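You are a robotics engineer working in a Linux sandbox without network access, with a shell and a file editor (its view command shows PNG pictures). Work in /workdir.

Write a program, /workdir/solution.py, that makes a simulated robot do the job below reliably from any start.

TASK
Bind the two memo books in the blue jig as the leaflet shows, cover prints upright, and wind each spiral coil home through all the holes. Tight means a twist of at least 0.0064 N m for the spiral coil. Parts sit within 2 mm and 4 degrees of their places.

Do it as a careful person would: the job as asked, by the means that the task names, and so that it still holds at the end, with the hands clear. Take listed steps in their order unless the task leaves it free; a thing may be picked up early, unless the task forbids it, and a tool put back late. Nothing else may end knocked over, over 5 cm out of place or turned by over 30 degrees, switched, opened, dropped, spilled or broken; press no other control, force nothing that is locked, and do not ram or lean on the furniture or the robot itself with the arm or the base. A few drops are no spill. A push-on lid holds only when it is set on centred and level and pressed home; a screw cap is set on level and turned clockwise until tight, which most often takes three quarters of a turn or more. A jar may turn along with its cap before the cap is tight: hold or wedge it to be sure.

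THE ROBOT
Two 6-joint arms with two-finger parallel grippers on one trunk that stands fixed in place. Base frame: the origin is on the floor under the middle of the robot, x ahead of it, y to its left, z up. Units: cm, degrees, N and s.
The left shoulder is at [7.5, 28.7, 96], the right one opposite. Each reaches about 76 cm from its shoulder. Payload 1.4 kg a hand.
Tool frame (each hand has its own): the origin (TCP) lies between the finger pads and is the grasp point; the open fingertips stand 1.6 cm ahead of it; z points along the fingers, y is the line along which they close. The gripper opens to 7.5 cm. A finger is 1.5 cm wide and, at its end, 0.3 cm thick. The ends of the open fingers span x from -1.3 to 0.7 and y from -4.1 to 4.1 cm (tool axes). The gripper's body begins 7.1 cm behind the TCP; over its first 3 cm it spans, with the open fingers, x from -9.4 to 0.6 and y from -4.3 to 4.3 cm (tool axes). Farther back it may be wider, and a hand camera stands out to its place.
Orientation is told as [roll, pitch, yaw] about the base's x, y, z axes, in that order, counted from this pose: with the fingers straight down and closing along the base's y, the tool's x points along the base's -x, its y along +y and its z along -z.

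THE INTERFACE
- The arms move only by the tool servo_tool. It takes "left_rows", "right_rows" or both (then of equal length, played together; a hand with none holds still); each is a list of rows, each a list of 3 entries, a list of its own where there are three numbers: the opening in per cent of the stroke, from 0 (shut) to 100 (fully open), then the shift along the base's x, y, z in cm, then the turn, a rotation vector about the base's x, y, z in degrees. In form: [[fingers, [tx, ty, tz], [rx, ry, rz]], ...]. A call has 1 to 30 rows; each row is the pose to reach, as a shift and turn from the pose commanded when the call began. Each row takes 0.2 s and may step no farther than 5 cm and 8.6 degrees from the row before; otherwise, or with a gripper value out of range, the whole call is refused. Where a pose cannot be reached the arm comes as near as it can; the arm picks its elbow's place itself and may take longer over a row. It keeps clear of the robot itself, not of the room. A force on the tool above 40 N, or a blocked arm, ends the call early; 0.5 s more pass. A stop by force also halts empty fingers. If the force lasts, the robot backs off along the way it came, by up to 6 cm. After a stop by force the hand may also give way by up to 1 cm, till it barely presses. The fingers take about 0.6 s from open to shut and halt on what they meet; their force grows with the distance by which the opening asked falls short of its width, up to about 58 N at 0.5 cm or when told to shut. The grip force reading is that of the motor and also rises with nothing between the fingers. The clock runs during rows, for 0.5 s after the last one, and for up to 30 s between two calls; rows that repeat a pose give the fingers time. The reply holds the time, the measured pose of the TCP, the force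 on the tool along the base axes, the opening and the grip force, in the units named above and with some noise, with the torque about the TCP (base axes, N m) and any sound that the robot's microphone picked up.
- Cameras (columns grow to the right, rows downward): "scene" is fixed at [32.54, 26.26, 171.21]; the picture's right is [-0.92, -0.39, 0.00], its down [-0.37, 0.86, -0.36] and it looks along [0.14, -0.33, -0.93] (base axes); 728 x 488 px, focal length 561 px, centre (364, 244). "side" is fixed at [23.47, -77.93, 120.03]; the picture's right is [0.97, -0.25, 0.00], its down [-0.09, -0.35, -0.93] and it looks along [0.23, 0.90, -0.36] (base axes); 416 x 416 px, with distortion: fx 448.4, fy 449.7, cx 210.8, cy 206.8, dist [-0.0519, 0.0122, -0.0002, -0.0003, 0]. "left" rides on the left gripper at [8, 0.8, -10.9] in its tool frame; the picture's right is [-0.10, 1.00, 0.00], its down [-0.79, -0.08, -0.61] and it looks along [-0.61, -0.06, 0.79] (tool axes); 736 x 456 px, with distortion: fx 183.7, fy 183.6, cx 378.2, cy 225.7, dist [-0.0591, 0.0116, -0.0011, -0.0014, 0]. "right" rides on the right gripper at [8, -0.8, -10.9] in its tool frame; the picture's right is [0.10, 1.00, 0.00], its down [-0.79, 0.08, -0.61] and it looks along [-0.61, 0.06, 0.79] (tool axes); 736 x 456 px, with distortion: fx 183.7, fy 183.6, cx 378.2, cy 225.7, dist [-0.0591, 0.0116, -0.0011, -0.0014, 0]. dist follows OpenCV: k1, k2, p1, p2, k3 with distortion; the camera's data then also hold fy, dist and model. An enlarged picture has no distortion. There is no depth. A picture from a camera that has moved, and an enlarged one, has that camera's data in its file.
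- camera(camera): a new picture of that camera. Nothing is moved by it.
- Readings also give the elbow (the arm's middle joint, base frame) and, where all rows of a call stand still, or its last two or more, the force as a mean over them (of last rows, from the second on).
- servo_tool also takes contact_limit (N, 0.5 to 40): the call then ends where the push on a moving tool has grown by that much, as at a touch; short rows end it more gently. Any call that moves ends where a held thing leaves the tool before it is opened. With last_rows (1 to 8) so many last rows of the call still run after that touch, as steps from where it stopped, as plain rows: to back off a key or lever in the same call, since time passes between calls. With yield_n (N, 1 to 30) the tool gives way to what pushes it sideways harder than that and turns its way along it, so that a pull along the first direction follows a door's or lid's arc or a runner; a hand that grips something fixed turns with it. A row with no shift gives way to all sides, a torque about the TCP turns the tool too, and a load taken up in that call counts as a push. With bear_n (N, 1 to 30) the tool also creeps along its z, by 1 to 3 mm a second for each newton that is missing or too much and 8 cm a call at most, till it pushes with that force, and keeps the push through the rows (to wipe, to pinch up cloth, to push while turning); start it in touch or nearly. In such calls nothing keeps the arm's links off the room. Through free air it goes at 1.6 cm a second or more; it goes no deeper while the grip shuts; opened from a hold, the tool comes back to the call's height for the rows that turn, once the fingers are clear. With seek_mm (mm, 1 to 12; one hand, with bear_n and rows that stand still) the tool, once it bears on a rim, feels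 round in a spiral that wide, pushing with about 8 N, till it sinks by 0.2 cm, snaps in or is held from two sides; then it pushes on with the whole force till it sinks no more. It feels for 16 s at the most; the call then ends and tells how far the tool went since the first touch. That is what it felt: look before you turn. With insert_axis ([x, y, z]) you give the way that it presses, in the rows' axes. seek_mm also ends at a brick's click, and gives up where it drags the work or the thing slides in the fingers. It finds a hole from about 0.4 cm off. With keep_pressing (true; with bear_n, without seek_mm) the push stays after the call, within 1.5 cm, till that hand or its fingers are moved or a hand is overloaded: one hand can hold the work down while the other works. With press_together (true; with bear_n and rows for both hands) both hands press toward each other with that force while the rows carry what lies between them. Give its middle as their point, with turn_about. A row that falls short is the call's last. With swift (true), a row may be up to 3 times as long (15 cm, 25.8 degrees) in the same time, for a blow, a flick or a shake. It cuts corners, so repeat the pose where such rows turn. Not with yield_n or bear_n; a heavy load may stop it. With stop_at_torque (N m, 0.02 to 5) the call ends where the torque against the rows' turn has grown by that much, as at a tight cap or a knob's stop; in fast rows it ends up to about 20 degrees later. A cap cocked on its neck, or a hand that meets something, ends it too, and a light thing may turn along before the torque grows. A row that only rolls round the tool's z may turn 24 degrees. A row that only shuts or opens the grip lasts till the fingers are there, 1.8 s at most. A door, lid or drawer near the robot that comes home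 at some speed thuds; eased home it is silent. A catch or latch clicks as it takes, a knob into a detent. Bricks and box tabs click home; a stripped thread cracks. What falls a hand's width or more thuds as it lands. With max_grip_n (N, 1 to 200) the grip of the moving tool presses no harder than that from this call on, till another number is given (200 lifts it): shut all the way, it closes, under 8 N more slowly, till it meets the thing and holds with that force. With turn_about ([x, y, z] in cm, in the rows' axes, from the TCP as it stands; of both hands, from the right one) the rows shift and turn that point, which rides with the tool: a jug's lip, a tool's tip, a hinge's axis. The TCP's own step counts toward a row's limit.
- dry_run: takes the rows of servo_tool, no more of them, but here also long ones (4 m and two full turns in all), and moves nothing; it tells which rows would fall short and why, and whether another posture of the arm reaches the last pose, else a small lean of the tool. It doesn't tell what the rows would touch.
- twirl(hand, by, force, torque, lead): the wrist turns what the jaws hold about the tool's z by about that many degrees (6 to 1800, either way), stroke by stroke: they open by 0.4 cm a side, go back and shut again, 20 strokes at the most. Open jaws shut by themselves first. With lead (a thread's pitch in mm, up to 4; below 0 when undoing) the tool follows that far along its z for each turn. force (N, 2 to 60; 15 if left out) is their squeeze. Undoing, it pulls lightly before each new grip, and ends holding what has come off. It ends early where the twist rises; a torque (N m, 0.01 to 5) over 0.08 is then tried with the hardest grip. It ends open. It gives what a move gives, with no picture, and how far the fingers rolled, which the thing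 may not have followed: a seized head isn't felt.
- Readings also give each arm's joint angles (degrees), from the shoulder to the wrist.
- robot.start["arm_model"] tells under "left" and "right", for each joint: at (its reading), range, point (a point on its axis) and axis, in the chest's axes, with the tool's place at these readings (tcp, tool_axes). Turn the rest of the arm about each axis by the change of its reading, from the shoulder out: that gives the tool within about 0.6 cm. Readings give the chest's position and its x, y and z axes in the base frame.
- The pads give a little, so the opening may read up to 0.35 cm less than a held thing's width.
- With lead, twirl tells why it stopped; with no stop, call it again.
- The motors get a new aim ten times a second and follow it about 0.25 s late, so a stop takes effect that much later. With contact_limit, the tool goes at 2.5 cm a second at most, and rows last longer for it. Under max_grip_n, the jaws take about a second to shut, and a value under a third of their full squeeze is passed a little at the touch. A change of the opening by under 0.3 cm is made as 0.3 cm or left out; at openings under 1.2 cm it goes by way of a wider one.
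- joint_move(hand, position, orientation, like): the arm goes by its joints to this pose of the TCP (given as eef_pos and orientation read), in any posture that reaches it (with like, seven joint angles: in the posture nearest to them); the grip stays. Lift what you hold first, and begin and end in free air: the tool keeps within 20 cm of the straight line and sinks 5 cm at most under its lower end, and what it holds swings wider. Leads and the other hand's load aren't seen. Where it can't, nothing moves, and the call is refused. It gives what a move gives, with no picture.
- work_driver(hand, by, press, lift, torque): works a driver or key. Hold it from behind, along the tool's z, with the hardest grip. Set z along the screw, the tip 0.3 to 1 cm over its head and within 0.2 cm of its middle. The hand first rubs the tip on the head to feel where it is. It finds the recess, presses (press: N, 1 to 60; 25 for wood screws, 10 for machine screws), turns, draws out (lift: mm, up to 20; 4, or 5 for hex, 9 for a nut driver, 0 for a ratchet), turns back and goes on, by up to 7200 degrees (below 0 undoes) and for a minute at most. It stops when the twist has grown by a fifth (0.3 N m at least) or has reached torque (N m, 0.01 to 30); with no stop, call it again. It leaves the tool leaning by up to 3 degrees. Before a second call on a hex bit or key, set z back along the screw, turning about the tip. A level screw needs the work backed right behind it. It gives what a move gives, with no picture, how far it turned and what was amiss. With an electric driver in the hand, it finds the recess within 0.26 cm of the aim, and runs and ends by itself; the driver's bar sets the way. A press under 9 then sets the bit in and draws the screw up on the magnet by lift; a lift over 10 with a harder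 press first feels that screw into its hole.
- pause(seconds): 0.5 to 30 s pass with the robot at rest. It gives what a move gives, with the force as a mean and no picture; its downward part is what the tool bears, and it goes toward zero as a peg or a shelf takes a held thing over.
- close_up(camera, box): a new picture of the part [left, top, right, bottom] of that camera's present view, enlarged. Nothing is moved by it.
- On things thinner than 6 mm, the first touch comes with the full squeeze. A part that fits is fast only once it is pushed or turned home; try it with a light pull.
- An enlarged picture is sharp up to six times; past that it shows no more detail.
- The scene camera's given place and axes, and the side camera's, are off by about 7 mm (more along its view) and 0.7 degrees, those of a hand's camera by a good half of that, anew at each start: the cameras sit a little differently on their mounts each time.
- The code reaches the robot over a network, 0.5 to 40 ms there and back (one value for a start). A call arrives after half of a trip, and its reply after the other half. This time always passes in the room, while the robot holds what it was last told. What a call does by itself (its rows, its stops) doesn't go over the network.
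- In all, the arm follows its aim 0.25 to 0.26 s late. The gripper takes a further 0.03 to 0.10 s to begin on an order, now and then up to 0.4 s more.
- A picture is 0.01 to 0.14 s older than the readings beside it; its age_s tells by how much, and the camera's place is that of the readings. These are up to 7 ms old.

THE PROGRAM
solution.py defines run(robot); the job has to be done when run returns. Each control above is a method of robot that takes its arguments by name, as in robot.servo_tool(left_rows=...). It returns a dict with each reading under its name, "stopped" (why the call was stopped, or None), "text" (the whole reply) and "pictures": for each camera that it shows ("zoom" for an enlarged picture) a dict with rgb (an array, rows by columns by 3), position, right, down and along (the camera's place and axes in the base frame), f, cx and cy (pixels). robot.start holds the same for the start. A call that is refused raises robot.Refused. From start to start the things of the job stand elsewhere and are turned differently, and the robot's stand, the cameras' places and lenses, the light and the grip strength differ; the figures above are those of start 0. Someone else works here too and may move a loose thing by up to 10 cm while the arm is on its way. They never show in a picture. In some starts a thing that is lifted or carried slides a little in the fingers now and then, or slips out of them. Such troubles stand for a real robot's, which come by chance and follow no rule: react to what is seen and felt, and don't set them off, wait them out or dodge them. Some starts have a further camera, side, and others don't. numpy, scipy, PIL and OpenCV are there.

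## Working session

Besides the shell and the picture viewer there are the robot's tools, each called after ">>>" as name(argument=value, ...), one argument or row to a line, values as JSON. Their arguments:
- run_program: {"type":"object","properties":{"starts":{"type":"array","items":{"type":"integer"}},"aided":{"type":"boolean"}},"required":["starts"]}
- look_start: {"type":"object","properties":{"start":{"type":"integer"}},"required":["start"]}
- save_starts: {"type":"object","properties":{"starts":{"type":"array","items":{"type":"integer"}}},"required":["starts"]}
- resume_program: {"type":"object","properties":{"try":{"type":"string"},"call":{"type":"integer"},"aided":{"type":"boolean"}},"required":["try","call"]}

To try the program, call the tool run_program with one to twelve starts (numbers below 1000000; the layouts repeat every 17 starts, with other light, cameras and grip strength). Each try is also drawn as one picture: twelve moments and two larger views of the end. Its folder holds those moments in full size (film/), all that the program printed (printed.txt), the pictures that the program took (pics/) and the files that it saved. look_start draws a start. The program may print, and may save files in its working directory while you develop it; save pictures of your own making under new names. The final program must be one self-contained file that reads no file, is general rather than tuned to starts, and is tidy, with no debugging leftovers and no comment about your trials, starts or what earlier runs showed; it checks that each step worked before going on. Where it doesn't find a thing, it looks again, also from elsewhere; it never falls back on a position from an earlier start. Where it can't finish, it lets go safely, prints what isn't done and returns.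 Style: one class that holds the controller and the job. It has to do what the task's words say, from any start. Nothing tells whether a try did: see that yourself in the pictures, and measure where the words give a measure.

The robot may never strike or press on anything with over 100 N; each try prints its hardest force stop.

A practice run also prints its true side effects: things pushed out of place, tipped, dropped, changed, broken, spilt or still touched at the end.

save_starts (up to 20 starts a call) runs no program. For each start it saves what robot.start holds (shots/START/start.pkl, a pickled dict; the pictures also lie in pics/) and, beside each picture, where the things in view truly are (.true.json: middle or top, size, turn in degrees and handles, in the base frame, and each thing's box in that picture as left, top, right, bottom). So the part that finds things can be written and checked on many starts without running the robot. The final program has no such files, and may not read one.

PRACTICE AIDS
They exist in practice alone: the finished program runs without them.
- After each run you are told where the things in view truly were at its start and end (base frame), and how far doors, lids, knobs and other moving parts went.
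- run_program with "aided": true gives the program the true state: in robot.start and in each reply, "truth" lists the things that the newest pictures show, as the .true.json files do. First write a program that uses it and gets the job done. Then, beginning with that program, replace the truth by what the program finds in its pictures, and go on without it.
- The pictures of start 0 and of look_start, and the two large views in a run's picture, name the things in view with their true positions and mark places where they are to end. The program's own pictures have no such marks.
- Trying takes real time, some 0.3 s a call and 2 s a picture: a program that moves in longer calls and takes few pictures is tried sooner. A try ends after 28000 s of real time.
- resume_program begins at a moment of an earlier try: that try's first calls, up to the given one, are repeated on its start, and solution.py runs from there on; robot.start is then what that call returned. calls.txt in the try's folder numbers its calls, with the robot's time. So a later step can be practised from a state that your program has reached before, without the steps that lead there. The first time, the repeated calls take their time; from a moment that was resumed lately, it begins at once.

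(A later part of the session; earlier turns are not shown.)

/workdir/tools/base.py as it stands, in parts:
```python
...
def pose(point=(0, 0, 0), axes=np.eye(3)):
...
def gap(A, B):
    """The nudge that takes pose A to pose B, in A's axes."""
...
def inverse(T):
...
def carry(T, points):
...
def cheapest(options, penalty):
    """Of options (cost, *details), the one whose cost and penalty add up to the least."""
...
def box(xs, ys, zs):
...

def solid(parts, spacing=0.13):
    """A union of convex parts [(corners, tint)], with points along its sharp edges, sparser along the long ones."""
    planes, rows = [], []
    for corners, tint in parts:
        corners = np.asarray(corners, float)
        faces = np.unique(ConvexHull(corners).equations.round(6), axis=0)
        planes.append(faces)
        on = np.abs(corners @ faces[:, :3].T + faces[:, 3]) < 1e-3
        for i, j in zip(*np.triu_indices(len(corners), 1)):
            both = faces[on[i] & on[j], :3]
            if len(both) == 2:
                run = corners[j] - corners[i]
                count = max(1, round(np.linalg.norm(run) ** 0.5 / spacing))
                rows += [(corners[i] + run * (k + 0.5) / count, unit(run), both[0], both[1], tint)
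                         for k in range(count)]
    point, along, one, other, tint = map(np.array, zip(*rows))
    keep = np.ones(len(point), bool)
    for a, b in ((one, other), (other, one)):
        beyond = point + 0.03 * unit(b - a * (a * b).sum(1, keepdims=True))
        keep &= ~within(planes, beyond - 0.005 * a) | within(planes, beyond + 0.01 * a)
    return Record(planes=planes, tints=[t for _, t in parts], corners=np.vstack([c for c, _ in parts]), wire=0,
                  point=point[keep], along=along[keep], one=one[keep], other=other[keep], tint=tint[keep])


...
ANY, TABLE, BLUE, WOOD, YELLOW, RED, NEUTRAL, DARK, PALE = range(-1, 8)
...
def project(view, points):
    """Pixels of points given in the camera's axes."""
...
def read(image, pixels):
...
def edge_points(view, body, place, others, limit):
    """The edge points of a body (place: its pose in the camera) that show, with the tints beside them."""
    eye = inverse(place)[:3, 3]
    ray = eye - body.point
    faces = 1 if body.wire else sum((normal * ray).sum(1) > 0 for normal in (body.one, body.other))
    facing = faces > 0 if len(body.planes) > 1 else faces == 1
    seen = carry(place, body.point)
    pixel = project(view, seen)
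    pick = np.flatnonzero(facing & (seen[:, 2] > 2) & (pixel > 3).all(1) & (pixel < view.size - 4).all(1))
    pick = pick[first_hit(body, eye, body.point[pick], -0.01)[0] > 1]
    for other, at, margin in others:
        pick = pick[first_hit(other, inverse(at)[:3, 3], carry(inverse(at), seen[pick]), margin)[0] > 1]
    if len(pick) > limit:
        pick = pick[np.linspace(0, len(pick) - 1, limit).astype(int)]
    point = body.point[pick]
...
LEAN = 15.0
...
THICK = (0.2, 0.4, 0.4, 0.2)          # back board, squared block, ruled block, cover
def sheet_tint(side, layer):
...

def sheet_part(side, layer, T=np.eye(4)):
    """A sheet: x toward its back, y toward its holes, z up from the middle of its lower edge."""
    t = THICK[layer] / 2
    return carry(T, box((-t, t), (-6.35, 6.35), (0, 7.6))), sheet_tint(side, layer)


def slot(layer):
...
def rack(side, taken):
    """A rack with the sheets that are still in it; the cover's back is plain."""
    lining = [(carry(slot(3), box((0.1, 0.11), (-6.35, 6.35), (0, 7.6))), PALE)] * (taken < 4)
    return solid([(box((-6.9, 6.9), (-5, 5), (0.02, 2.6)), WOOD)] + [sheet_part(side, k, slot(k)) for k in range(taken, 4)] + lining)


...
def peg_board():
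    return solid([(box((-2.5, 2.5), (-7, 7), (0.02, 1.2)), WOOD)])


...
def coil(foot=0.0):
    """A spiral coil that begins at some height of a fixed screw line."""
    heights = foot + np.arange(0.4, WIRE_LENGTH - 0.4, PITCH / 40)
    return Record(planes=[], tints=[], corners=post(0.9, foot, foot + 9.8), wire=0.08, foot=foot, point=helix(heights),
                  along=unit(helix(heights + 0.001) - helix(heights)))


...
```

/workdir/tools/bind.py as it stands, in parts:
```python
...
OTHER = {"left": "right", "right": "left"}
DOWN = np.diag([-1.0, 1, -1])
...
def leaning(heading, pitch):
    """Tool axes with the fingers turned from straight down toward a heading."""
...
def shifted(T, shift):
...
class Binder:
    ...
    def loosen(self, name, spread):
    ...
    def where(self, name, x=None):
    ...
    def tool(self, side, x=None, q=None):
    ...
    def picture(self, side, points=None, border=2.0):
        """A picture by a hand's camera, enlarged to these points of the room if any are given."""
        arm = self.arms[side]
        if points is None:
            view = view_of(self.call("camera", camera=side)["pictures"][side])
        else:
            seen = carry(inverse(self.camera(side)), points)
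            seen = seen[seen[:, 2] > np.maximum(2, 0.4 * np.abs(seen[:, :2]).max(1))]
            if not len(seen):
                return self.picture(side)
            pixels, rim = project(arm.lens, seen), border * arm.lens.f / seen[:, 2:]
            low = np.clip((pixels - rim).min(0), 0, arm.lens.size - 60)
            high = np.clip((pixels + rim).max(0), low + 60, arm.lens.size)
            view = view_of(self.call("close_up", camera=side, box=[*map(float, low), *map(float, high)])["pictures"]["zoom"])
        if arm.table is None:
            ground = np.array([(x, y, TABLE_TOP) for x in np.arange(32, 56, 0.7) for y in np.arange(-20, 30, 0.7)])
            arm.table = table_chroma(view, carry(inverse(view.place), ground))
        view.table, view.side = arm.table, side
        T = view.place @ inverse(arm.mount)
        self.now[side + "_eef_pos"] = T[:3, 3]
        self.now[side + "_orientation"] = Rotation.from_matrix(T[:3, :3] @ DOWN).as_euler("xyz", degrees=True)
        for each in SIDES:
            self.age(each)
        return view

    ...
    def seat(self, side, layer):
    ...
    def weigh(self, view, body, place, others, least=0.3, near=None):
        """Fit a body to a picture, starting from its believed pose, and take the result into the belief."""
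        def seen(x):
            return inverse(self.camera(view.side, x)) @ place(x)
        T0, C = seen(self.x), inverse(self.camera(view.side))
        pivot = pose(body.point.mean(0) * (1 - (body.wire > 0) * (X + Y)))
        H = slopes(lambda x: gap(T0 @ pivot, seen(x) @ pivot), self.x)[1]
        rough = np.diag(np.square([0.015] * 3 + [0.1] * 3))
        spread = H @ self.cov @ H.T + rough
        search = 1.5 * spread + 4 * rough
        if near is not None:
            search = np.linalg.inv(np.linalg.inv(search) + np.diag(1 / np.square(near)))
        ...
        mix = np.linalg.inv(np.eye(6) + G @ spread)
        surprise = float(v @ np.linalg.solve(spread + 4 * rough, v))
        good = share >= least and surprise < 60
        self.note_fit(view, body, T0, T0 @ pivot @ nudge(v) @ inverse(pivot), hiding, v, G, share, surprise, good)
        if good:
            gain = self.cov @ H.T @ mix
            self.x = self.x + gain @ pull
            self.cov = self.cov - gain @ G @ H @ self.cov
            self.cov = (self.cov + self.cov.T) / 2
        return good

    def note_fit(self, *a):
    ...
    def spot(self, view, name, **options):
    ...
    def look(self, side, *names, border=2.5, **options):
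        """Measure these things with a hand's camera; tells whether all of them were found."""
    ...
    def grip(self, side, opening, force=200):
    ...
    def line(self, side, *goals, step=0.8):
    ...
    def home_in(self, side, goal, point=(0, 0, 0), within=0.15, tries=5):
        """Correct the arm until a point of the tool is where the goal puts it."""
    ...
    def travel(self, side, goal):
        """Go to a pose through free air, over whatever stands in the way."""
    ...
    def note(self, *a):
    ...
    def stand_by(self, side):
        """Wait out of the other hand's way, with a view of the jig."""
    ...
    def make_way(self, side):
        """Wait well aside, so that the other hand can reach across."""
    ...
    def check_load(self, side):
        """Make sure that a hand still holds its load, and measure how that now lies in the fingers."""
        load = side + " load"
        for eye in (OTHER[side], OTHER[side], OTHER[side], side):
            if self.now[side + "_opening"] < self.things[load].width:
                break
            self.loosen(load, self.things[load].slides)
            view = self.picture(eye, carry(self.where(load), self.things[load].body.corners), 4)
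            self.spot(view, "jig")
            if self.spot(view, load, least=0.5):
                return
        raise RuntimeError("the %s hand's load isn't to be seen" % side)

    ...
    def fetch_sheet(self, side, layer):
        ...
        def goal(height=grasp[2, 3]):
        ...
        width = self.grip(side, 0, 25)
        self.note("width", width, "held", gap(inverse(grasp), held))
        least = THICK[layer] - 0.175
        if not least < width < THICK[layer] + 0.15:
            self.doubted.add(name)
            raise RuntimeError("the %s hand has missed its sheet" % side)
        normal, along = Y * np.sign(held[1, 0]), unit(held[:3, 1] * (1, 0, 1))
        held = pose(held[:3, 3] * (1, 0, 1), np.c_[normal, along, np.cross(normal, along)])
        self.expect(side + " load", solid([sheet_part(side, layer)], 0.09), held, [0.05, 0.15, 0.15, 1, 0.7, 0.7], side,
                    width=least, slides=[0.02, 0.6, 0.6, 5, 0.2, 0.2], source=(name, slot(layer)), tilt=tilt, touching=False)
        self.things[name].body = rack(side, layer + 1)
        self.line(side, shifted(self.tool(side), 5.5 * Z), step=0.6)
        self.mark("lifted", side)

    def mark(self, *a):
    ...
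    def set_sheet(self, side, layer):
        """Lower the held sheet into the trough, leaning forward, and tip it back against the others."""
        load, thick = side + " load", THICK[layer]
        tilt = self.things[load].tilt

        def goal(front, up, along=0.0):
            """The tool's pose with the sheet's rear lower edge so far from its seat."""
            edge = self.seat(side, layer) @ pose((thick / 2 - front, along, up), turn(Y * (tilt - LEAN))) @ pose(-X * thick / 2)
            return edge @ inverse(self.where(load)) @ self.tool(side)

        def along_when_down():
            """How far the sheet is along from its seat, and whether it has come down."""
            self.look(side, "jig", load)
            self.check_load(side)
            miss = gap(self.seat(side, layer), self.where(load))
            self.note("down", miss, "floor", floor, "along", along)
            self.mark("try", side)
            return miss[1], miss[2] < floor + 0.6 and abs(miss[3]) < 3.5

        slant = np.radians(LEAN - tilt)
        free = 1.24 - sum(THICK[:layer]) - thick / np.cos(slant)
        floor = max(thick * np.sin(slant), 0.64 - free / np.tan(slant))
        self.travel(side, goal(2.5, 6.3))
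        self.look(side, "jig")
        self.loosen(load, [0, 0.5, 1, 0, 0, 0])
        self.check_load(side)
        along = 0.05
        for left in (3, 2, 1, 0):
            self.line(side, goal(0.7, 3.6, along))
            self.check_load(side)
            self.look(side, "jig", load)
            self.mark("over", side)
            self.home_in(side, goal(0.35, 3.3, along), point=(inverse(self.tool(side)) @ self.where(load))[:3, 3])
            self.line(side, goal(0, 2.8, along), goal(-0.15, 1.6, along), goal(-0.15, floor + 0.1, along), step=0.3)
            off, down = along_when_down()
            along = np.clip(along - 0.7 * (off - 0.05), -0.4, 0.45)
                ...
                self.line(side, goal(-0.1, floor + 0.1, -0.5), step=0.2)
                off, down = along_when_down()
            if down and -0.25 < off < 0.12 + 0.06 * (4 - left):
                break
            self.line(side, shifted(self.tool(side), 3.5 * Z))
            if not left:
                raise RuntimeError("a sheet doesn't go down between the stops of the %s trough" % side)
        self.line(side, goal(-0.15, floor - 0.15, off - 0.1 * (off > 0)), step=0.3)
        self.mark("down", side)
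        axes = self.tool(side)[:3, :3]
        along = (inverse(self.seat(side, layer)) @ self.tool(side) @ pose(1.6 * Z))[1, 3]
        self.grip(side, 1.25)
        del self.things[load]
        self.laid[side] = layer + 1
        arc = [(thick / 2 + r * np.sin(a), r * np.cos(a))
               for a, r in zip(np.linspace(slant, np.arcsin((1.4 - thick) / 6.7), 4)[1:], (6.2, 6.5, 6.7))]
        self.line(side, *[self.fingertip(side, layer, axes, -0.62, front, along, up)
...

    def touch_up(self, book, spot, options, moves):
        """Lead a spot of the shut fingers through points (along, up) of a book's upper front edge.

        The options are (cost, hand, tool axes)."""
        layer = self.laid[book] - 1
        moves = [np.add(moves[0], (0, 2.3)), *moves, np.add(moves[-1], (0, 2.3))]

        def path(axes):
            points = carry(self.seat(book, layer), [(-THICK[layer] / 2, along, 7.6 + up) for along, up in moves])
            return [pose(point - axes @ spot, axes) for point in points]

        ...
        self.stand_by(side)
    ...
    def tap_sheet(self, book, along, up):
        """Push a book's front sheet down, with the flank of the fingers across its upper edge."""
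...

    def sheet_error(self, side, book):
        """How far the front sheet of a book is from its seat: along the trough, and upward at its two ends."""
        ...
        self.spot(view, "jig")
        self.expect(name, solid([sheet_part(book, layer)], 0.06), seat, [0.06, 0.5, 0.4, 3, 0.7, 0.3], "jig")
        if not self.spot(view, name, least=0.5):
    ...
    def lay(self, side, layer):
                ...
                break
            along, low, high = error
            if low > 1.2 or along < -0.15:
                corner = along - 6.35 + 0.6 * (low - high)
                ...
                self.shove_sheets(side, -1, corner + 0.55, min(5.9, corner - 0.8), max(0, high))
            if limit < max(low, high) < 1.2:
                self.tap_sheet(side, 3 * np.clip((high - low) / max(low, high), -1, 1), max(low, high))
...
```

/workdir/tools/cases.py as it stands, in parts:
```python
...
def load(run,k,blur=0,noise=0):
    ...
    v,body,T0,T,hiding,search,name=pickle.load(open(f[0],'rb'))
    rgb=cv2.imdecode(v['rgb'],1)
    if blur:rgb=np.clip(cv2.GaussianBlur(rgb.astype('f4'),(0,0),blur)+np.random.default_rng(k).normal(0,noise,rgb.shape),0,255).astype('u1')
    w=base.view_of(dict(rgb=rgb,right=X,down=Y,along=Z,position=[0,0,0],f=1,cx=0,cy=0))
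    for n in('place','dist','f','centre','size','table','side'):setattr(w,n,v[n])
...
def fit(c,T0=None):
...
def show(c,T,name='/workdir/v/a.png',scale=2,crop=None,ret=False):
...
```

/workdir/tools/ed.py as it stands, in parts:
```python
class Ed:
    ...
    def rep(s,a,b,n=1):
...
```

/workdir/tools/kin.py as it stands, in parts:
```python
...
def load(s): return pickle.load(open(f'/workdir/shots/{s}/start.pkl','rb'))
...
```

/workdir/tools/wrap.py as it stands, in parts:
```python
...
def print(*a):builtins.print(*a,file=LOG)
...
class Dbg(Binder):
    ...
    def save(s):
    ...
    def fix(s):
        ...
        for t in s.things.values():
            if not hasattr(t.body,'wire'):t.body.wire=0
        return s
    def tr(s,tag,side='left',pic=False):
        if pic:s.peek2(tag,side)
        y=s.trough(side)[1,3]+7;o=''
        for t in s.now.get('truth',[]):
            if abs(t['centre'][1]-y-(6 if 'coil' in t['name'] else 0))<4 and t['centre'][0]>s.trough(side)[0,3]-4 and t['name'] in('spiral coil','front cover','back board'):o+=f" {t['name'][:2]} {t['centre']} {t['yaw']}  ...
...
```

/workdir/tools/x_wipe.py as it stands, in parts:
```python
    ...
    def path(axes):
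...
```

>>> run_program(
  starts=[109,110],
)

```text
start 109: the program ran to its end; ended at 21 s after 28 calls; force stops 0; side effects: none; picture: runs/085_start109/film.png
truly, at the start (base frame, cm): back board middle [39.8, 31.9, 78.4], turned -101.0 degrees; squared block middle [36.3, 32.5, 78.4], turned -101.0 degrees; ruled block middle [32.7, 33.2, 78.4], turned -101.0 degrees; front cover middle [29.2, 33.9, 78.4], turned -101.0 degrees; back board middle [36.3, -14.9, 78.4], turned -126.0 degrees; squared block middle [33.4, -12.7, 78.4], turned -126.0 degrees; ruled block middle [30.5, -10.6, 78.4], turned -126.0 degrees; front cover middle [27.7, -8.5, 78.4], turned -126.0 degrees; spiral coil middle [35.3, 15.7, 80.1], turned -100.0 degrees; spiral coil middle [33.9, 7.8, 80.1], turned -100.0 degrees; sheet rack middle [34.5, 32.9, 75.3], turned -101.0 degrees; sheet rack middle [32.0, -11.7, 75.3], turned -126.0 degrees; peg board middle [34.6, 11.7, 76.1], turned -100.0 degrees; leaflet middle [67.1, 14.2, 87.3], turned -92.0 degrees
truly, at the end (base frame, cm): back board middle [39.8, 31.9, 78.4], turned -101.0 degrees; squared block middle [36.3, 32.5, 78.4], turned -101.0 degrees; ruled block middle [32.7, 33.2, 78.4], turned -101.0 degrees; front cover middle [29.2, 33.9, 78.4], turned -101.0 degrees; back board middle [36.3, -14.9, 78.4], turned -126.0 degrees; squared block middle [33.4, -12.7, 78.4], turned -126.0 degrees; ruled block middle [30.5, -10.6, 78.4], turned -126.0 degrees; front cover middle [27.7, -8.5, 78.4], turned -126.0 degrees; spiral coil middle [35.3, 15.7, 80.1], turned -100.0 degrees; spiral coil middle [33.9, 7.8, 80.1], turned -100.0 degrees; sheet rack middle [32.0, -11.7, 75.3], turned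 -126.0 degrees; peg board middle [34.6, 11.7, 76.1], turned -100.0 degrees; sheet rack middle [34.5, 32.9, 75.3], turned -101.0 degrees; leaflet middle [67.1, 14.2, 87.3], turned -92.0 degrees
left mount [  7.97   0.69 -11.01]
right mount [  7.93  -0.65 -11.02]
left start cam-derived minus reply [0.   0.03 0.  ] [ 0.01 -0.01  0.03] zoom [ 0.    0.    0.   -0.    0.01 -0.  ] mount now [  7.97   0.71 -11.01] ['stopped', 'taken']
left still cam-derived minus reply [ 0. -0.  0.] [ 0.02 -0.01  0.03] zoom [0. 0. 0. 0. 0. 0.] mount now [  7.97   0.69 -11.01] ['stopped', 'taken']
left 0 cam-derived minus reply [ 0.05 -0.01 -0.  ] [ 0.04 -0.05  0.06] zoom [-0.01  0.    0.   -0.01  0.01 -0.  ] mount now [  7.93   0.67 -10.99] ['stopped', 'taken']
left -45 cam-derived minus reply [0.12 0.01 0.  ] [-0.07  0.02  0.06] zoom [ 0.    0.    0.   -0.01 -0.01  0.01] mount now [  7.91   0.78 -10.98] ['stopped', 'taken']
left -90 cam-derived minus reply [ 0.15 -0.12  0.04] [-0.16  0.05  0.01] zoom [0. 0. 0. 0. 0. 0.] mount now [  7.87   0.85 -10.99] ['stopped', 'taken']
right start cam-derived minus reply [ 0.01 -0.   -0.  ] [ 0.01  0.   -0.06] zoom [0. 0. 0. 0. 0. 0.] mount now [  7.92  -0.64 -11.02] ['stopped', 'taken']
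right still cam-derived minus reply [ 0.01 -0.   -0.  ] [ 0.01  0.   -0.06] zoom [0. 0. 0. 0. 0. 0.] mount now [  7.92  -0.64 -11.02] ['stopped', 'taken']
right 0 cam-derived minus reply [ 0.05 -0.02 -0.05] [-0.02 -0.01 -0.  ] zoom [ 0.  0.  0. -0.  0. -0.] mount now [  7.91  -0.66 -10.95] ['stopped', 'taken']
right -45 cam-derived minus reply [ 0.14  0.02 -0.05] [-0.    0.09 -0.03] zoom [-0.01  0.    0.01  0.    0.01 -0.01] mount now [  7.83  -0.73 -10.94] ['stopped', 'taken']
right -90 cam-derived minus reply [ 0.2   0.11 -0.03] [-0.01  0.13  0.03] zoom [ 0.    0.    0.   -0.    0.01 -0.01] mount now [  7.83  -0.87 -10.96] ['stopped', 'taken']

start 110: the program ran to its end; ended at 21 s after 28 calls; force stops 0; side effects: none; picture: runs/085_start110/film.png
truly, at the start (base frame, cm): back board middle [58.6, 36.7, 78.4], turned -86.0 degrees; squared block middle [55.0, 36.4, 78.4], turned -86.0 degrees; ruled block middle [51.4, 36.2, 78.4], turned -86.0 degrees; front cover middle [47.8, 35.9, 78.4], turned -86.0 degrees; back board middle [48.5, -6.2, 78.4], turned -89.0 degrees; squared block middle [44.9, -6.3, 78.4], turned -89.0 degrees; ruled block middle [41.3, -6.3, 78.4], turned -89.0 degrees; front cover middle [37.7, -6.4, 78.4], turned -89.0 degrees; spiral coil middle [47.9, 16.4, 80.1], turned -87.0 degrees; spiral coil middle [48.3, 8.4, 80.1], turned -87.0 degrees; sheet rack middle [43.1, -6.3, 75.3], turned -89.0 degrees; peg board middle [48.1, 12.4, 76.1], turned -87.0 degrees; sheet rack middle [53.2, 36.3, 75.3], turned -86.0 degrees
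truly, at the end (base frame, cm): back board middle [58.6, 36.7, 78.4], turned -86.0 degrees; squared block middle [55.0, 36.4, 78.4], turned -86.0 degrees; ruled block middle [51.4, 36.2, 78.4], turned -86.0 degrees; front cover middle [47.8, 35.9, 78.4], turned -86.0 degrees; back board middle [48.5, -6.2, 78.4], turned -89.0 degrees; squared block middle [44.9, -6.3, 78.4], turned -89.0 degrees; ruled block middle [41.3, -6.3, 78.4], turned -89.0 degrees; front cover middle [37.7, -6.4, 78.4], turned -89.0 degrees; spiral coil middle [47.9, 16.4, 80.1], turned -87.0 degrees; spiral coil middle [48.3, 8.4, 80.1], turned -87.0 degrees; sheet rack middle [43.1, -6.3, 75.3], turned -89.0 degrees; peg board middle [48.1, 12.4, 76.1], turned -87.0 degrees; sheet rack middle [53.2, 36.3, 75.3], turned -86.0 degrees; leaflet middle [74.9, 3.9, 87.3], turned -84.0 degrees
left mount [  8.05   0.85 -11.06]
right mount [  8.05  -0.96 -11.02]
left start cam-derived minus reply [0.   0.02 0.  ] [ 0.   -0.    0.04] zoom [ 0.    0.    0.   -0.    0.   -0.01] mount now [  8.05   0.86 -11.06] ['stopped', 'taken']
left still cam-derived minus reply [ 0. -0.  0.] [ 0.   -0.01  0.05] zoom [0. 0. 0. 0. 0. 0.] mount now [  8.05   0.84 -11.06] ['stopped', 'taken']
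left 0 cam-derived minus reply [0.01 0.02 0.01] [ 0.05 -0.07  0.02] zoom [ 0.  0.  0. -0.  0. -0.] mount now [  8.05   0.86 -11.06] ['stopped', 'taken']
left -45 cam-derived minus reply [-0.05 -0.05 -0.01] [-0.04 -0.1  -0.02] zoom [ 0.  0.  0. -0. -0.  0.] mount now [  8.08   0.78 -11.03] ['stopped', 'taken']
left -90 cam-derived minus reply [-0.14 -0.01  0.01] [-0.13 -0.06  0.01] zoom [ 0.01 -0.   -0.   -0.   -0.01  0.  ] mount now [  8.06   0.7  -11.05] ['stopped', 'taken']
right start cam-derived minus reply [-0.    0.01  0.  ] [ 0.01  0.   -0.05] zoom [0. 0. 0. 0. 0. 0.] mount now [  8.06  -0.95 -11.02] ['stopped', 'taken']
right still cam-derived minus reply [-0.    0.01  0.  ] [ 0.01  0.   -0.05] zoom [0. 0. 0. 0. 0. 0.] mount now [  8.06  -0.95 -11.02] ['stopped', 'taken']
right 0 cam-derived minus reply [ 0.04 -0.   -0.  ] [ 0.05 -0.05  0.03] zoom [ 0.    0.    0.    0.    0.   -0.01] mount now [  8.03  -0.98 -11.  ] ['stopped', 'taken']
right -45 cam-derived minus reply [-0.11  0.    0.01] [ 0.06  0.01 -0.05] zoom [ 0.    0.    0.   -0.    0.01 -0.  ] mount now [  8.13  -0.88 -11.06] ['stopped', 'taken']
right -90 cam-derived minus reply [-0.23 -0.12  0.01] [ 0.06  0.12 -0.03] zoom [ 0.    0.    0.   -0.    0.01 -0.01] mount now [  8.17  -0.74 -11.06] ['stopped', 'taken']
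```

```bash
cd /workdir; for f in runs/0[5-7]*/log.txt; do if grep -q '^   touch' $f; then echo $f; grep -e '^   touch' -e '^   error' -e TROUBLE $f | grep -B2 -A2 touch | cut -c1-150 | head -24; fi; done 2>/dev/null | tail -120; python3 - <<'EOF'
import pickle,sys
sys.path.insert(0,'/workdir/tools')
s=pickle.load(open('/workdir/runs/078_start109/state270.pkl','rb'))
print({k:v for k,v in s['now'].items() if k.startswith('right')})
EOF
```

```text
   error left 0 [0.2  1.1  1.13]
   touch 0.76 left [array([7.1, 2.3]), (np.float64(7.102920866379444), 0), (6, 0), (6.7, 0), array([6.7, 2.3])]
   touch 0.06 left [array([0.08, 3.73]), (np.float64(0.07718062426829682), np.float64(1.434012346816719)), (np.float64(0.07718062426829682), -0.6), (n
   error left 0 [0.2  0.17 0.12]
   touch 0.77 left [array([7.1, 2.3]), (np.float64(7.099915627213269), 0), (6, 0), (6.7, 0), array([6.7, 2.3])]
runs/061_start18/log.txt
   error right 2 [-0.02 -0.04 -0.05]
   error left 3 [-0.53  0.88  0.47]
   touch 0.76 left [6.9 2.3 6.9 0.  6.  0.  6.7 0.  6.7 2.3]
   touch 0.14 left [-1.41  3.48 -1.41  1.18 -1.41 -0.6  -1.41  0.5  -1.41  2.8 ]
   error left 3 [-0.51  0.88  0.42]
   touch 0.76 left [6.9 2.3 6.9 0.  6.  0.  6.7 0.  6.7 2.3]
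   touch 0.09 left [-1.56  3.48 -1.56  1.18 -1.56 -0.6  -1.56  0.5  -1.56  2.8 ]
   error left 3 9.0
   TROUBLE a sheet of the left book isn't in its seat
runs/061_start20/log.txt
   TROUBLE the right arm didn't get through a move
   error right 2 [ 0.14 -0.02 -0.04]
   touch 0.75 left [7.04 2.3  7.04 0.   6.   0.   6.7  0.   6.7  2.3 ]
   error right 2 [ 0.07 -0.02 -0.04]
   error left 3 [ 0.07 -0.07 -0.05]
runs/061_start38/log.txt
   TROUBLE a sheet doesn't go down into the right trough
   error right 3 [-0.35  0.81  0.37]
   touch 1.76 left [6.9 2.3 6.9 0.  6.  0.  6.7 0.  6.7 2.3]
   touch 9.48 right [-1.63  3.41 -1.63  1.11 -1.63 -0.6  -1.63  0.5  -1.63  2.8 ]
   TROUBLE a pose is out of the right arm's reach
   error right 3 [-0.37  0.82  0.38]
   touch 1.76 left [6.9 2.3 6.9 0.  6.  0.  6.7 0.  6.7 2.3]
   touch 9.56 right [-1.61  3.42 -1.61  1.12 -1.61 -0.6  -1.61  0.5  -1.61  2.8 ]
   TROUBLE a pose is out of the right arm's reach
   error right 3 [-0.37  0.82  0.35]
   touch 1.76 left [6.9 2.3 6.9 0.  6.  0.  6.7 0.  6.7 2.3]
   touch 9.5 right [-1.72  3.42 -1.72  1.12 -1.72 -0.6  -1.72  0.5  -1.72  2.8 ]
   TROUBLE a pose is out of the right arm's reach
runs/061_start46/log.txt
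   error right 0 [ 0.02 -0.14  0.01]
   error left 1 [0.13 0.01 0.05]
   touch 0.81 left [7.03 2.3  7.03 0.   6.   0.   6.7  0.   6.7  2.3 ]
   error left 1 [0.12 0.01 0.05]
   error right 1 [ 0.01 -0.02 -0.02]
runs/066_start38/log.txt
   error right 3 [-0.35  0.81  0.36]
   touch 2.3 right [-6.99  3.11 -6.99  0.81 -5.75  0.81 -6.45  0.81 -6.45  3.11]
   error right 3 [-0.36  0.83  0.37]
   touch 2.32 right [-6.99  3.13 -6.99  0.83 -5.75  0.83 -6.45  0.83 -6.45  3.13]
   error right 3 [-0.37  0.83  0.36]
   touch 2.31 right [-6.98  3.13 -6.98  0.83 -5.75  0.83 -6.45  0.83 -6.45  3.13]
   error right 3 [-0.36  0.84  0.35]
   touch 2.3 right [-6.97  3.14 -6.97  0.84 -5.75  0.84 -6.45  0.84 -6.45  3.14]
   error right 3 [-0.36  0.84  0.31]
   touch 2.29 right [-6.94  3.14 -6.94  0.84 -5.75  0.84 -6.45  0.84 -6.45  3.14]
   error right 3 [-0.35  0.85  0.31]
   touch 2.29 right [-6.92  3.15 -6.92  0.85 -5.75  0.85 -6.45  0.85 -6.45  3.15]
runs/067_start38/log.txt
   touch 2.31 right [-6.99  3.11 -6.99  0.81 -5.75  0.81 -6.45  0.81 -6.45  3.11]
runs/068_start38/log.txt
   error right 3 [-0.35  0.81  0.37]
   touch 2.3 right [-6.99  3.31 -6.99  1.01 -5.    1.01 -5.7   1.01 -5.7   3.31]
   error right 3 [-0.36  0.86  0.35]
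   touch 2.31 right [-6.96  3.33 -6.96  1.03 -5.    1.03 -5.7   1.03 -5.7   3.33]
   error right 3 [-0.35  0.92  0.3 ]
   touch 2.3 right [-6.88  3.36 -6.88  1.06 -5.    1.06 -5.7   1.06 -5.7   3.36]
   error right 3 [-0.35  1.    0.21]
   touch 2.32 right [-6.78  3.4  -6.78  1.1  -5.    1.1  -5.7   1.1  -5.7   3.4 ]
   error right 3 [-0.35  1.07  0.13]
   touch 2.3 right [-6.69  3.43 -6.69  1.13 -5.    1.13 -5.7   1.13 -5.7   3.43]
   error right 3 [-0.34  1.05  0.08]
   touch 2.31 right [-6.66  3.42 -6.66  1.12 -5.    1.12 -5.7   1.12 -5.7   3.42]
   touch 0.0 left [ 0.   2.9  0.   0.6  0.  -0.5  0.   0.5  0.   2.8]
runs/078_start109/log.txt
   error right 3 [ 0.97 -0.04 -0.05]
   error right 3 [ 0.94 -0.08 -0.06]
   touch 0.76 left [7.82 2.3  7.82 0.   5.9  0.   6.6  0.   6.6  2.3 ]
   error right 3 [ 0.71 -0.02 -0.04]
   error right 3 [ 0.71 -0.07 -0.05]
   touch 0.75 left [7.59 2.3  7.59 0.   5.9  0.   6.6  0.   6.6  2.3 ]
   error right 3 [ 0.72 -0.03 -0.03]
   error right 3 [ 0.72 -0.1  -0.04]
   touch 0.75 left [7.58 2.3  7.58 0.   5.9  0.   6.6  0.   6.6  2.3 ]
   error right 3 [ 0.69 -0.02 -0.02]
   error right 3 [ 0.69 -0.07 -0.05]
   touch 0.75 left [7.58 2.3  7.58 0.   5.9  0.   6.6  0.   6.6  2.3 ]
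   TROUBLE a sheet of the right book isn't in its seat
   error right 3 [ 0.72 -0.03 -0.03]
   error right 3 [ 0.72 -0.11 -0.04]
   touch 0.75 left [7.58 2.3  7.58 0.   5.9  0.   6.6  0.   6.6  2.3 ]
   error right 3 [ 0.69 -0.03 -0.04]
   error right 3 [ 0.7  -0.12 -0.03]
   touch 0.75 left [7.55 2.3  7.55 0.   5.9  0.   6.6  0.   6.6  2.3 ]
   error right 3 [ 0.7  -0.03 -0.04]
   error right 3 [ 0.68 -0.06 -0.06]
   touch 0.75 left [7.57 2.3  7.57 0.   5.9  0.   6.6  0.   6.6  2.3 ]
   error right 3 [ 0.72 -0.03 -0.04]
   error right 3 [ 0.71 -0.08 -0.05]
runs/078_start114/log.txt
   error right 3 [0.19 0.02 0.65]
   error right 3 [ 0.2  -0.04  0.63]
   touch 0.77 right [6.69 2.93 6.69 0.63 5.34 0.63 6.04 0.63 6.04 2.93]
   touch 0.76 left [ 3.    3.23  3.    0.93  3.   -0.5   3.    0.5   3.    2.8 ]
   error right 3 [0.16 0.01 0.52]
   error right 3 [ 0.16 -0.04  0.5 ]
   touch 0.77 right [6.74 2.8  6.74 0.5  5.39 0.5  6.09 0.5  6.09 2.8 ]
   touch 0.77 right [ 3.   3.1  3.   0.8  3.  -0.5  3.   0.5  3.   2.8]
   error right 3 [0.16 0.01 0.5 ]
   error right 3 [ 0.16 -0.03  0.49]
   touch 0.77 right [6.75 2.79 6.75 0.49 5.4  0.49 6.1  0.49 6.1  2.79]
   touch 0.76 right [ 3.    3.09  3.    0.79  3.   -0.5   3.    0.5   3.    2.8 ]
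   error right 3 [0.15 0.02 0.49]
   error right 3 [ 0.16 -0.04  0.47]
   touch 0.77 right [6.76 2.77 6.76 0.47 5.41 0.47 6.11 0.47 6.11 2.77]
   touch 0.76 left [ 3.    3.07  3.    0.77  3.   -0.5   3.    0.5   3.    2.8 ]
   TROUBLE a sheet of the right book isn't in its seat
   error right 3 [0.16 0.02 0.49]
   error right 3 [ 0.16 -0.04  0.46]
   touch 0.77 right [6.76 2.76 6.76 0.46 5.41 0.46 6.11 0.46 6.11 2.76]
   touch 0.76 right [ 3.    3.06  3.    0.76  3.   -0.5   3.    0.5   3.    2.8 ]
   error right 3 [0.15 0.02 0.48]
   error right 3 [ 0.16 -0.04  0.45]
   touch 0.77 right [6.77 2.75 6.77 0.45 5.42 0.45 6.12 0.45 6.12 2.75]
{'right_eef_pos': [28.79, -4.77, 85.6], 'right_orientation': [1.6, -30.3, 52.8], 'right_ft_force': [0.8, -0.9, -3.1], 'right_wrist_torque': [0.03, -0.01, 0.02], 'right_opening': 0.06, 'right_gripper_force': 60.0, 'right_joint angles': [46.3, 5.7, 0.0, 130.9, 13.5, 85.1, -5.7], 'right_elbow': [9.21, -26.71, 122.32], 'right_mean force': [0.38, -0.62, -2.99], "right joints allow a turn about the tool's z of": [130.0, -110.0]}
```

```bash
cd /workdir/tools; cp bind.py bind_v11.py; cp base.py base_v5.py; cat ed.py; python3 - <<'EOF'
from ed import Ed
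e=Ed('bind.py')
e.rep('''        T = view.place @ inverse(arm.mount)
        self.now[side + "_eef_pos"] = T[:3, 3]
        self.now[side + "_orientation"] = Rotation.from_matrix(T[:3, :3] @ DOWN).as_euler("xyz", degrees=True)
''','')
e.rep('''        """Fit a body to a picture, starting from its believed pose, and take the result into the belief."""''',
'''        """Fit a body to a picture, starting from its believed pose, and take the result into the belief.

        Gives the share of its edges that were found, or 0 where the fit is no good."""''')
e.rep('''            self.cov = (self.cov + self.cov.T) / 2
        return good
''','''            self.cov = (self.cov + self.cov.T) / 2
        return share * good
''')
e.rep('''            self.loosen(load, self.things[load].slides)
            view = self.picture(eye, carry(self.where(load), self.things[load].body.corners), 4)
            self.spot(view, "jig")
            if self.spot(view, load, least=0.5):
                return
''','''            self.loosen(load, np.minimum(self.things[load].slides, [0.1] * 3 + [1] * 3))
            view = self.picture(eye, carry(self.where(load), self.things[load].body.corners), 4)
            self.spot(view, "jig")
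            before = self.x.copy(), self.cov.copy()
            firm = self.spot(view, load, least=0.5)
            if firm > 0.85:
                return
            after, (self.x, self.cov) = (self.x, self.cov), before
            self.loosen(load, self.things[load].slides)
            if self.spot(view, load, least=max(0.5, firm + 0.15)):
                return
            if firm:
                self.x, self.cov = after
                return
''')
e.rep('''solid([sheet_part(side, layer)], 0.09), held''','''solid(sheet_parts(side, layer), 0.09, True), held''')
e.rep('''solid([sheet_part(book, layer)], 0.06), seat''','''solid(sheet_parts(book, layer), 0.06, True), seat''')
s=open('bind.py').read()
e.save()
s=open('bind.py').read()
a=s.index('        def along_when_down():');b=s.index('        slant = np.radians(LEAN - tilt)')
s=s[:a]+s[b:]
a=s.index('        along = 0.05\n');b=s.index('        self.mark("down", side)')
s=s[:a]+'''        along = 0.1
        for left in (3, 2, 1, 0):
            self.line(side, goal(0.7, 3.6, along))
            self.check_load(side)
            self.look(side, "jig", load)
            self.mark("over", side)
            self.home_in(side, goal(0.35, 3.3, along), point=(inverse(self.tool(side)) @ self.where(load))[:3, 3])
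            self.line(side, goal(0, 2.8, along), goal(-0.15, 1.6, along), goal(-0.15, floor + 0.1, along),
                      goal(-0.15, floor - 0.05, along - 0.75), step=0.27)
            self.note("felt", gap(self.seat(side, layer), self.where(load)))
            self.look(side, "jig", load)
            self.check_load(side)
            _, off, up, askew, *_ = gap(self.seat(side, layer), self.where(load))
            self.note("down", gap(self.seat(side, layer), self.where(load)), "floor", floor, "along", along)
            self.mark("try", side)
            if up < floor + 0.6 and abs(askew) < 3.5 and -0.28 < off < 0.3 - 0.04 * left:
                break
            along = np.clip(along - 0.4 * off, -0.15, 0.4)
            self.line(side, shifted(self.tool(side), 3.5 * Z))
            if not left:
                raise RuntimeError("a sheet doesn't go down between the stops of the %s trough" % side)
        self.line(side, goal(-0.15, floor - 0.15, off - 0.15), step=0.3)
'''+s[b:]
s=s.replace('"""Lower the held sheet into the trough, leaning forward, and tip it back against the others."""','"""Lower the held sheet into the trough, leaning forward, slide it to the end stop and tip it back."""')
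a=s.index('    def touch_up(');b=s.index('    def sheet_error(')
s=s[:a]+'''    def tap_sheet(self, book, along, high):
        """Push a book's front sheet down, with the flank of the shut fingers across its upper edge."""
        layer, flank = self.laid[book] - 1, np.array([-1.15, 0, 1.05])
        hardship = {side: self.hardship(side, 0, ["jig", "left sheet", "right sheet", OTHER[side] + " hand"]) for side in SIDES}

        def path(axes):
            points = [(-THICK[layer] / 2, along, 7.6 + up) for up in (high + 2.6, high + 0.3, -0.5, 0.5, 2.8)]
            return [pose(point - axes @ flank, axes) for point in carry(self.seat(book, layer), points)]

        cost, side, axes = cheapest([((56 - lean) / 10 + abs(heading) / 40, side, leaning(heading, lean))
                                     for side in SIDES for lean in (44, 50, 56) for heading in (-30, -15, 0, 15, 30)],
                                    lambda side, axes: hardship[side](path(axes), 1.2))
        self.note("touch", cost, side, along, high)
        self.make_way(OTHER[side])
        self.grip(side, 0, 25)
        self.travel(side, path(axes)[0])
        self.look(side, "jig")
        self.home_in(side, shifted(path(axes)[0], -0.5 * Z), flank)
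        self.line(side, *path(axes)[1:], step=0.3)
        self.stand_by(side)
        self.stand_by(OTHER[side])

'''+s[b:]
a=s.index('            along, low, high = error\n');b=s.index('            if limit < max(low, high) < 1.2:')
s=s[:a]+'            _, low, high = error\n'+s[b:]
s=s.replace('if limit < max(low, high) < 1.2:','if limit < max(low, high) < 1.4:')
open('bind.py','w').write(s)

e=Ed('base.py')
e.rep('''def solid(parts, spacing=0.13):
    """A union of convex parts [(corners, tint)], with points along its sharp edges, sparser along the long ones."""''',
'''def solid(parts, spacing=0.13, plain=False):
    """A union of convex parts [(corners, tint)], with points along its sharp edges, sparser along the long ones.

    Of a plain one, only the outline is looked for."""''')
e.rep('''wire=0,
                  point=point[keep], along''','''wire=0,
                  plain=plain, point=point[keep], along''')
e.rep('''    facing = faces > 0 if len(body.planes) > 1 else faces == 1
''','''    facing = faces == 1 if body.plain else faces > 0
''')
e.rep('''def sheet_part(side, layer, T=np.eye(4)):
    """A sheet: x toward its back, y toward its holes, z up from the middle of its lower edge."""
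    t = THICK[layer] / 2
    return carry(T, box((-t, t), (-6.35, 6.35), (0, 7.6))), sheet_tint(side, layer)
''','''def sheet_parts(side, layer, T=np.eye(4)):
    """A sheet: x toward its back, y toward its holes, z up from the middle of its lower edge. A cover's back is pale."""
    t = THICK[layer] / 2
    plies = [((-t, t), sheet_tint(side, layer))] + [((t, t + 0.01), PALE)] * (layer == 3)
    return [(carry(T, box(xs, (-6.35, 6.35), (0, 7.6))), tint) for xs, tint in plies]
''')
e.rep('''    """A rack with the sheets that are still in it; the cover's back is plain."""
    lining = [(carry(slot(3), box((0.1, 0.11), (-6.35, 6.35), (0, 7.6))), PALE)] * (taken < 4)
    return solid([(box((-6.9, 6.9), (-5, 5), (0.02, 2.6)), WOOD)] + [sheet_part(side, k, slot(k)) for k in range(taken, 4)] + lining)
''','''    """A rack with the sheets that are still in it."""
    sheets = [part for k in range(taken, 4) for part in sheet_parts(side, k, slot(k))]
    return solid([(box((-6.9, 6.9), (-5, 5), (0.02, 2.6)), WOOD)] + sheets, plain=not sheets)
''')
e.rep('''solid([(box((-2.5, 2.5), (-7, 7), (0.02, 1.2)), WOOD)])''','''solid([(box((-2.5, 2.5), (-7, 7), (0.02, 1.2)), WOOD)], plain=True)''')
e.rep('''wire=0.08, foot=foot, point''','''wire=0.08, plain=True, foot=foot, point''')
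e.save()
e=Ed('wrap.py')
e.rep('''            if not hasattr(t.body,'wire'):t.body.wire=0
''','''            if not hasattr(t.body,'wire'):t.body.wire=0
            if not hasattr(t.body,'plain'):t.body.plain=len(t.body.planes)<2
        for n in SIDES:
            t=s.things.get(n+' load')
            if t and not t.body.wire:t.body=solid(sheet_parts(n,s.laid[n]),.09,True)
''')
e.save()
e=Ed('cases.py')
e.rep('''    rgb=cv2.imdecode(v['rgb'],1)
''','''    rgb=cv2.imdecode(v['rgb'],1)
    if not hasattr(body,'plain'):body.plain=len(body.planes)<2
''')
e.save()
EOF
grep -n 'sheet_part\b\|sheet_part(' *.py | grep -v _v | grep -v solution_
python3 - <<'EOF'
from bind import *
for l in (2,3):
    b=solid(sheet_parts('right',l),.09,True);print(len(b.point),np.unique(b.point[:,0].round(3),return_counts=True),np.unique(b.tint,return_counts=True))
EOF
```

```text
class Ed:
    def __init__(s,f):s.f='/workdir/tools/'+f;s.s=open(s.f).read()
    def rep(s,a,b,n=1):
        assert s.s.count(a)==n,(a,s.s.count(a));s.s=s.s.replace(a,b)
    def span(s,a,b,new):
        i=s.s.index(a);j=s.s.index(b,i) if b else len(s.s);s.s=s.s[:i]+new+s.s[j:]
    def save(s):open(s.f,'w').write(s.s)
core.py:280:def sheet_part(side, layer, T=np.eye(4)):
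core.py:291:    return [(box((-6.9, 6.9), (-5, 5), (0.02, 2.6)), WOOD)] + [sheet_part(side, k, slot(k)) for k in range(taken, 4)]
fake.py:67:        s.expect(name,solid([sheet_part(book,layer)],1),inverse(s.where('jig'))@s.seat(book,layer),[0]*6,'jig');return 0,0,1e-3
312 (array([-0.2  , -0.171, -0.114, -0.057,  0.   ,  0.057,  0.114,  0.171,
        0.2  ]), array([142,   4,   4,   4,   4,   4,   4,   4, 142])) (array([7]), array([312]))
450 (array([-0.1  , -0.08 , -0.04 ,  0.   ,  0.04 ,  0.08 ,  0.1  ,  0.105,
        0.11 ]), array([142,   4,   4,   4,   4,   4, 142,   4, 142])) (array([6, 7]), array([304, 146]))
```

```bash
cd /workdir/tools; export OMP_NUM_THREADS=1 OPENBLAS_NUM_THREADS=1; python3 - <<'EOF'
from ed import Ed
e=Ed('base.py')
e.rep('''    plies = [((-t, t), sheet_tint(side, layer))] + [((t, t + 0.01), PALE)] * (layer == 3)
''','''    t, tint = THICK[layer] / 2, sheet_tint(side, layer)
    plies = [((-t, t - 0.035), tint), ((t - 0.035, t), PALE)] if layer == 3 else [((-t, t), tint)]
''')
e.rep('''    t = THICK[layer] / 2
    t, tint''','''    t, tint''')
e.save()
e=Ed('fake.py')
e.rep("solid([sheet_part(book,layer)],1)","solid(sheet_parts(book,layer),1,True)")
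e.save()
EOF
python3 - <<'EOF'
from bind import *
for l in (2,3):
    b=solid(sheet_parts('right',l),.09,True);print(len(b.point),np.unique(b.point[:,0].round(3),return_counts=True),np.unique(b.tint,return_counts=True))
EOF
cat > t_two.py <<'EOF'
import sys
from cases import *
from multiprocessing import Pool
fs=sorted(f for p in sys.argv[1].split(',') for f in glob.glob(f'/workdir/runs/{p}*/case*.pkl'))
def one(f):
    run=f.split('/')[-2];k=int(f.split('case')[-1][:-4]);P=pickle.load(open(f,'rb'))
    if P[1].wire:return None
    name=P[-1];side=name.split()[0]
    if 'rack' in name:
        c=load(run,k);a=fit(c);n=len(c.body.planes);c.body=rack(side,4 if n==1 else 6-n)
    elif ('load' in name or 'sheet' in name) and P[1].tints[0] in(RED,DARK):
        c=load(run,k);a=fit(c);c.body=solid(sheet_parts(side,3),.09 if 'load' in name else .06,True)
    else:return None
    b=fit(c)
    return run,k,name,P[0]['side'],a[0],a[2],b[0],b[2]
with Pool(2) as p:R=[r for r in p.map(one,fs,20) if r]
for key in sorted({(r[2],r[3]) for r in R}):
    S=[r for r in R if (r[2],r[3])==key]
    print(key,len(S),'diff',np.percentile([np.abs(r[4]-r[6])[:3].max() for r in S],[50,90,100]))
    for nm,i in(('old',4),('new',6)):
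        V=np.array([r[i] for r in S]);sh=np.array([r[i+1] for r in S])
        print('   ',nm,'mean',V.mean(0),'sd',V.std(0),'share',np.percentile(sh,[5,25,50,75]))
EOF
time python3 t_two.py 077,078
```

```text
312 (array([-0.2  , -0.171, -0.114, -0.057,  0.   ,  0.057,  0.114,  0.171,
        0.2  ]), array([142,   4,   4,   4,   4,   4,   4,   4, 142])) (array([7]), array([312]))
312 (array([-0.1  , -0.084, -0.05 , -0.018,  0.016,  0.049,  0.074,  0.091,
        0.1  ]), array([142,   4,   4,   4,   4,   4,   4,   4, 142])) (array([6, 7]), array([162, 150]))
('left load', 'left') 21 diff [0.   0.02 0.12]
    old mean [-0.02 -0.04  0.06 -0.06 -0.01 -0.04] sd [0.02 0.07 0.09 0.22 0.14 0.11] share [0.44 0.52 0.65 0.95]
    new mean [-0.02 -0.03  0.05 -0.02 -0.02 -0.03] sd [0.02 0.07 0.1  0.28 0.15 0.11] share [0.71 0.8  0.88 0.95]
('left load', 'right') 31 diff [0.   0.01 0.02]
    old mean [ 0.02  0.03 -0.06  0.17  0.02  0.04] sd [0.06 0.13 0.16 0.27 0.11 0.12] share [0.91 0.98 0.98 1.  ]
    new mean [ 0.02  0.04 -0.06  0.17  0.03  0.05] sd [0.06 0.13 0.16 0.27 0.11 0.12] share [0.91 0.98 0.98 1.  ]
('left rack', 'left') 111 diff [0.01 0.02 0.05]
    old mean [-0.02 -0.04 -0.    0.02 -0.08  0.02] sd [0.17 0.17 0.07 0.16 0.25 0.98] share [0.68 0.73 0.78 0.83]
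    new mean [-0.01 -0.05 -0.01  0.02 -0.09  0.03] sd [0.17 0.17 0.07 0.15 0.24 0.98] share [0.71 0.76 0.8  0.85]
('left sheet', 'left') 115 diff [0.   0.   0.01]
    old mean [-0.01  0.01  0.02  0.03  0.11 -0.01] sd [0.04 0.06 0.06 0.08 0.27 0.1 ] share [0.92 0.95 0.97 0.98]
    new mean [-0.01  0.01  0.02  0.03  0.12 -0.02] sd [0.04 0.06 0.06 0.08 0.27 0.1 ] share [0.91 0.95 0.97 0.98]
('left sheet', 'right') 33 diff [0. 0. 0.]
    old mean [ 0.02 -0.01  0.01  0.01 -0.25  0.07] sd [0.02 0.02 0.03 0.08 0.16 0.09] share [0.86 0.87 0.95 1.  ]
    new mean [ 0.02 -0.01  0.01  0.01 -0.25  0.07] sd [0.02 0.02 0.03 0.09 0.16 0.09] share [0.87 0.87 0.95 1.  ]
('right load', 'left') 38 diff [0.   0.01 0.03]
    old mean [-0.   -0.04 -0.02 -0.11 -0.07  0.  ] sd [0.06 0.36 0.17 0.91 0.17 0.24] share [0.54 0.83 0.91 0.97]
    new mean [-0.   -0.04 -0.02 -0.11 -0.06 -0.  ] sd [0.06 0.36 0.16 0.89 0.17 0.24] share [0.53 0.83 0.91 0.97]
('right load', 'right') 27 diff [0.   0.1  0.63]
    old mean [-0.    0.04  0.03  0.03  0.1   0.02] sd [0.04 0.1  0.1  0.16 0.21 0.15] share [0.25 0.45 0.51 0.64]
    new mean [0.   0.02 0.02 0.01 0.13 0.04] sd [0.05 0.09 0.08 0.14 0.23 0.15] share [0.31 0.48 0.56 0.64]
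('right rack', 'right') 117 diff [0.01 0.02 0.05]
    old mean [-0.1   0.07 -0.03  0.02  0.03 -0.02] sd [0.16 0.17 0.09 0.21 0.29 1.52] share [0.64 0.85 0.89 0.91]
    new mean [-0.1   0.08 -0.04  0.    0.03 -0.04] sd [0.16 0.17 0.09 0.21 0.29 1.52] share [0.66 0.86 0.89 0.91]
('right sheet', 'left') 27 diff [0.   0.   0.01]
    old mean [ 0.04  0.03  0.06  0.03 -0.09  0.  ] sd [0.07 0.05 0.12 0.13 0.16 0.12] share [0.75 0.86 0.92 1.  ]
    new mean [ 0.04  0.03  0.06  0.03 -0.09 -0.  ] sd [0.07 0.05 0.12 0.13 0.17 0.12] share [0.74 0.86 0.92 1.  ]
('right sheet', 'right') 189 diff [0.   0.   0.01]
    old mean [-0.03  0.13  0.03  0.37 -0.2   0.1 ] sd [0.05 0.27 0.1  0.8  0.37 0.21] share [0.56 0.64 0.69 0.77]
    new mean [-0.03  0.13  0.03  0.38 -0.18  0.1 ] sd [0.05 0.27 0.1  0.8  0.38 0.21] share [0.56 0.64 0.69 0.78]
real	0m41.619s
user	1m19.472s
sys	0m1.794s
```

```bash
cd /workdir/tools; export OMP_NUM_THREADS=1 OPENBLAS_NUM_THREADS=1
python3 - <<'EOF'
from cases import *
ims=[]
for run,k in(('078_start111',136),('078_start114',142),('078_start113',142)):
    c=load(run,k);c.body=solid(sheet_parts('right',3),.14,True);T=fit(c)[3]
    im=show(c,T,scale=2,ret=True);raw=cv2.resize(((c.view.rgb/255.)**.8*255).astype('u1'),None,fx=2,fy=2,interpolation=cv2.INTER_CUBIC)
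    p=project(c.view,carry(T,c.body.corners));x=int(p[:,0].mean()*2)
    for i in(raw,im):
        o=np.zeros((912,300,3),'u1');i=i[:,max(0,x-150):x+150];o[:i.shape[0],:i.shape[1]]=i;ims.append(o)
cv2.imwrite('/workdir/v/a.png',np.hstack(ims)[...,::-1])
EOF
```

```text
(no output)
```

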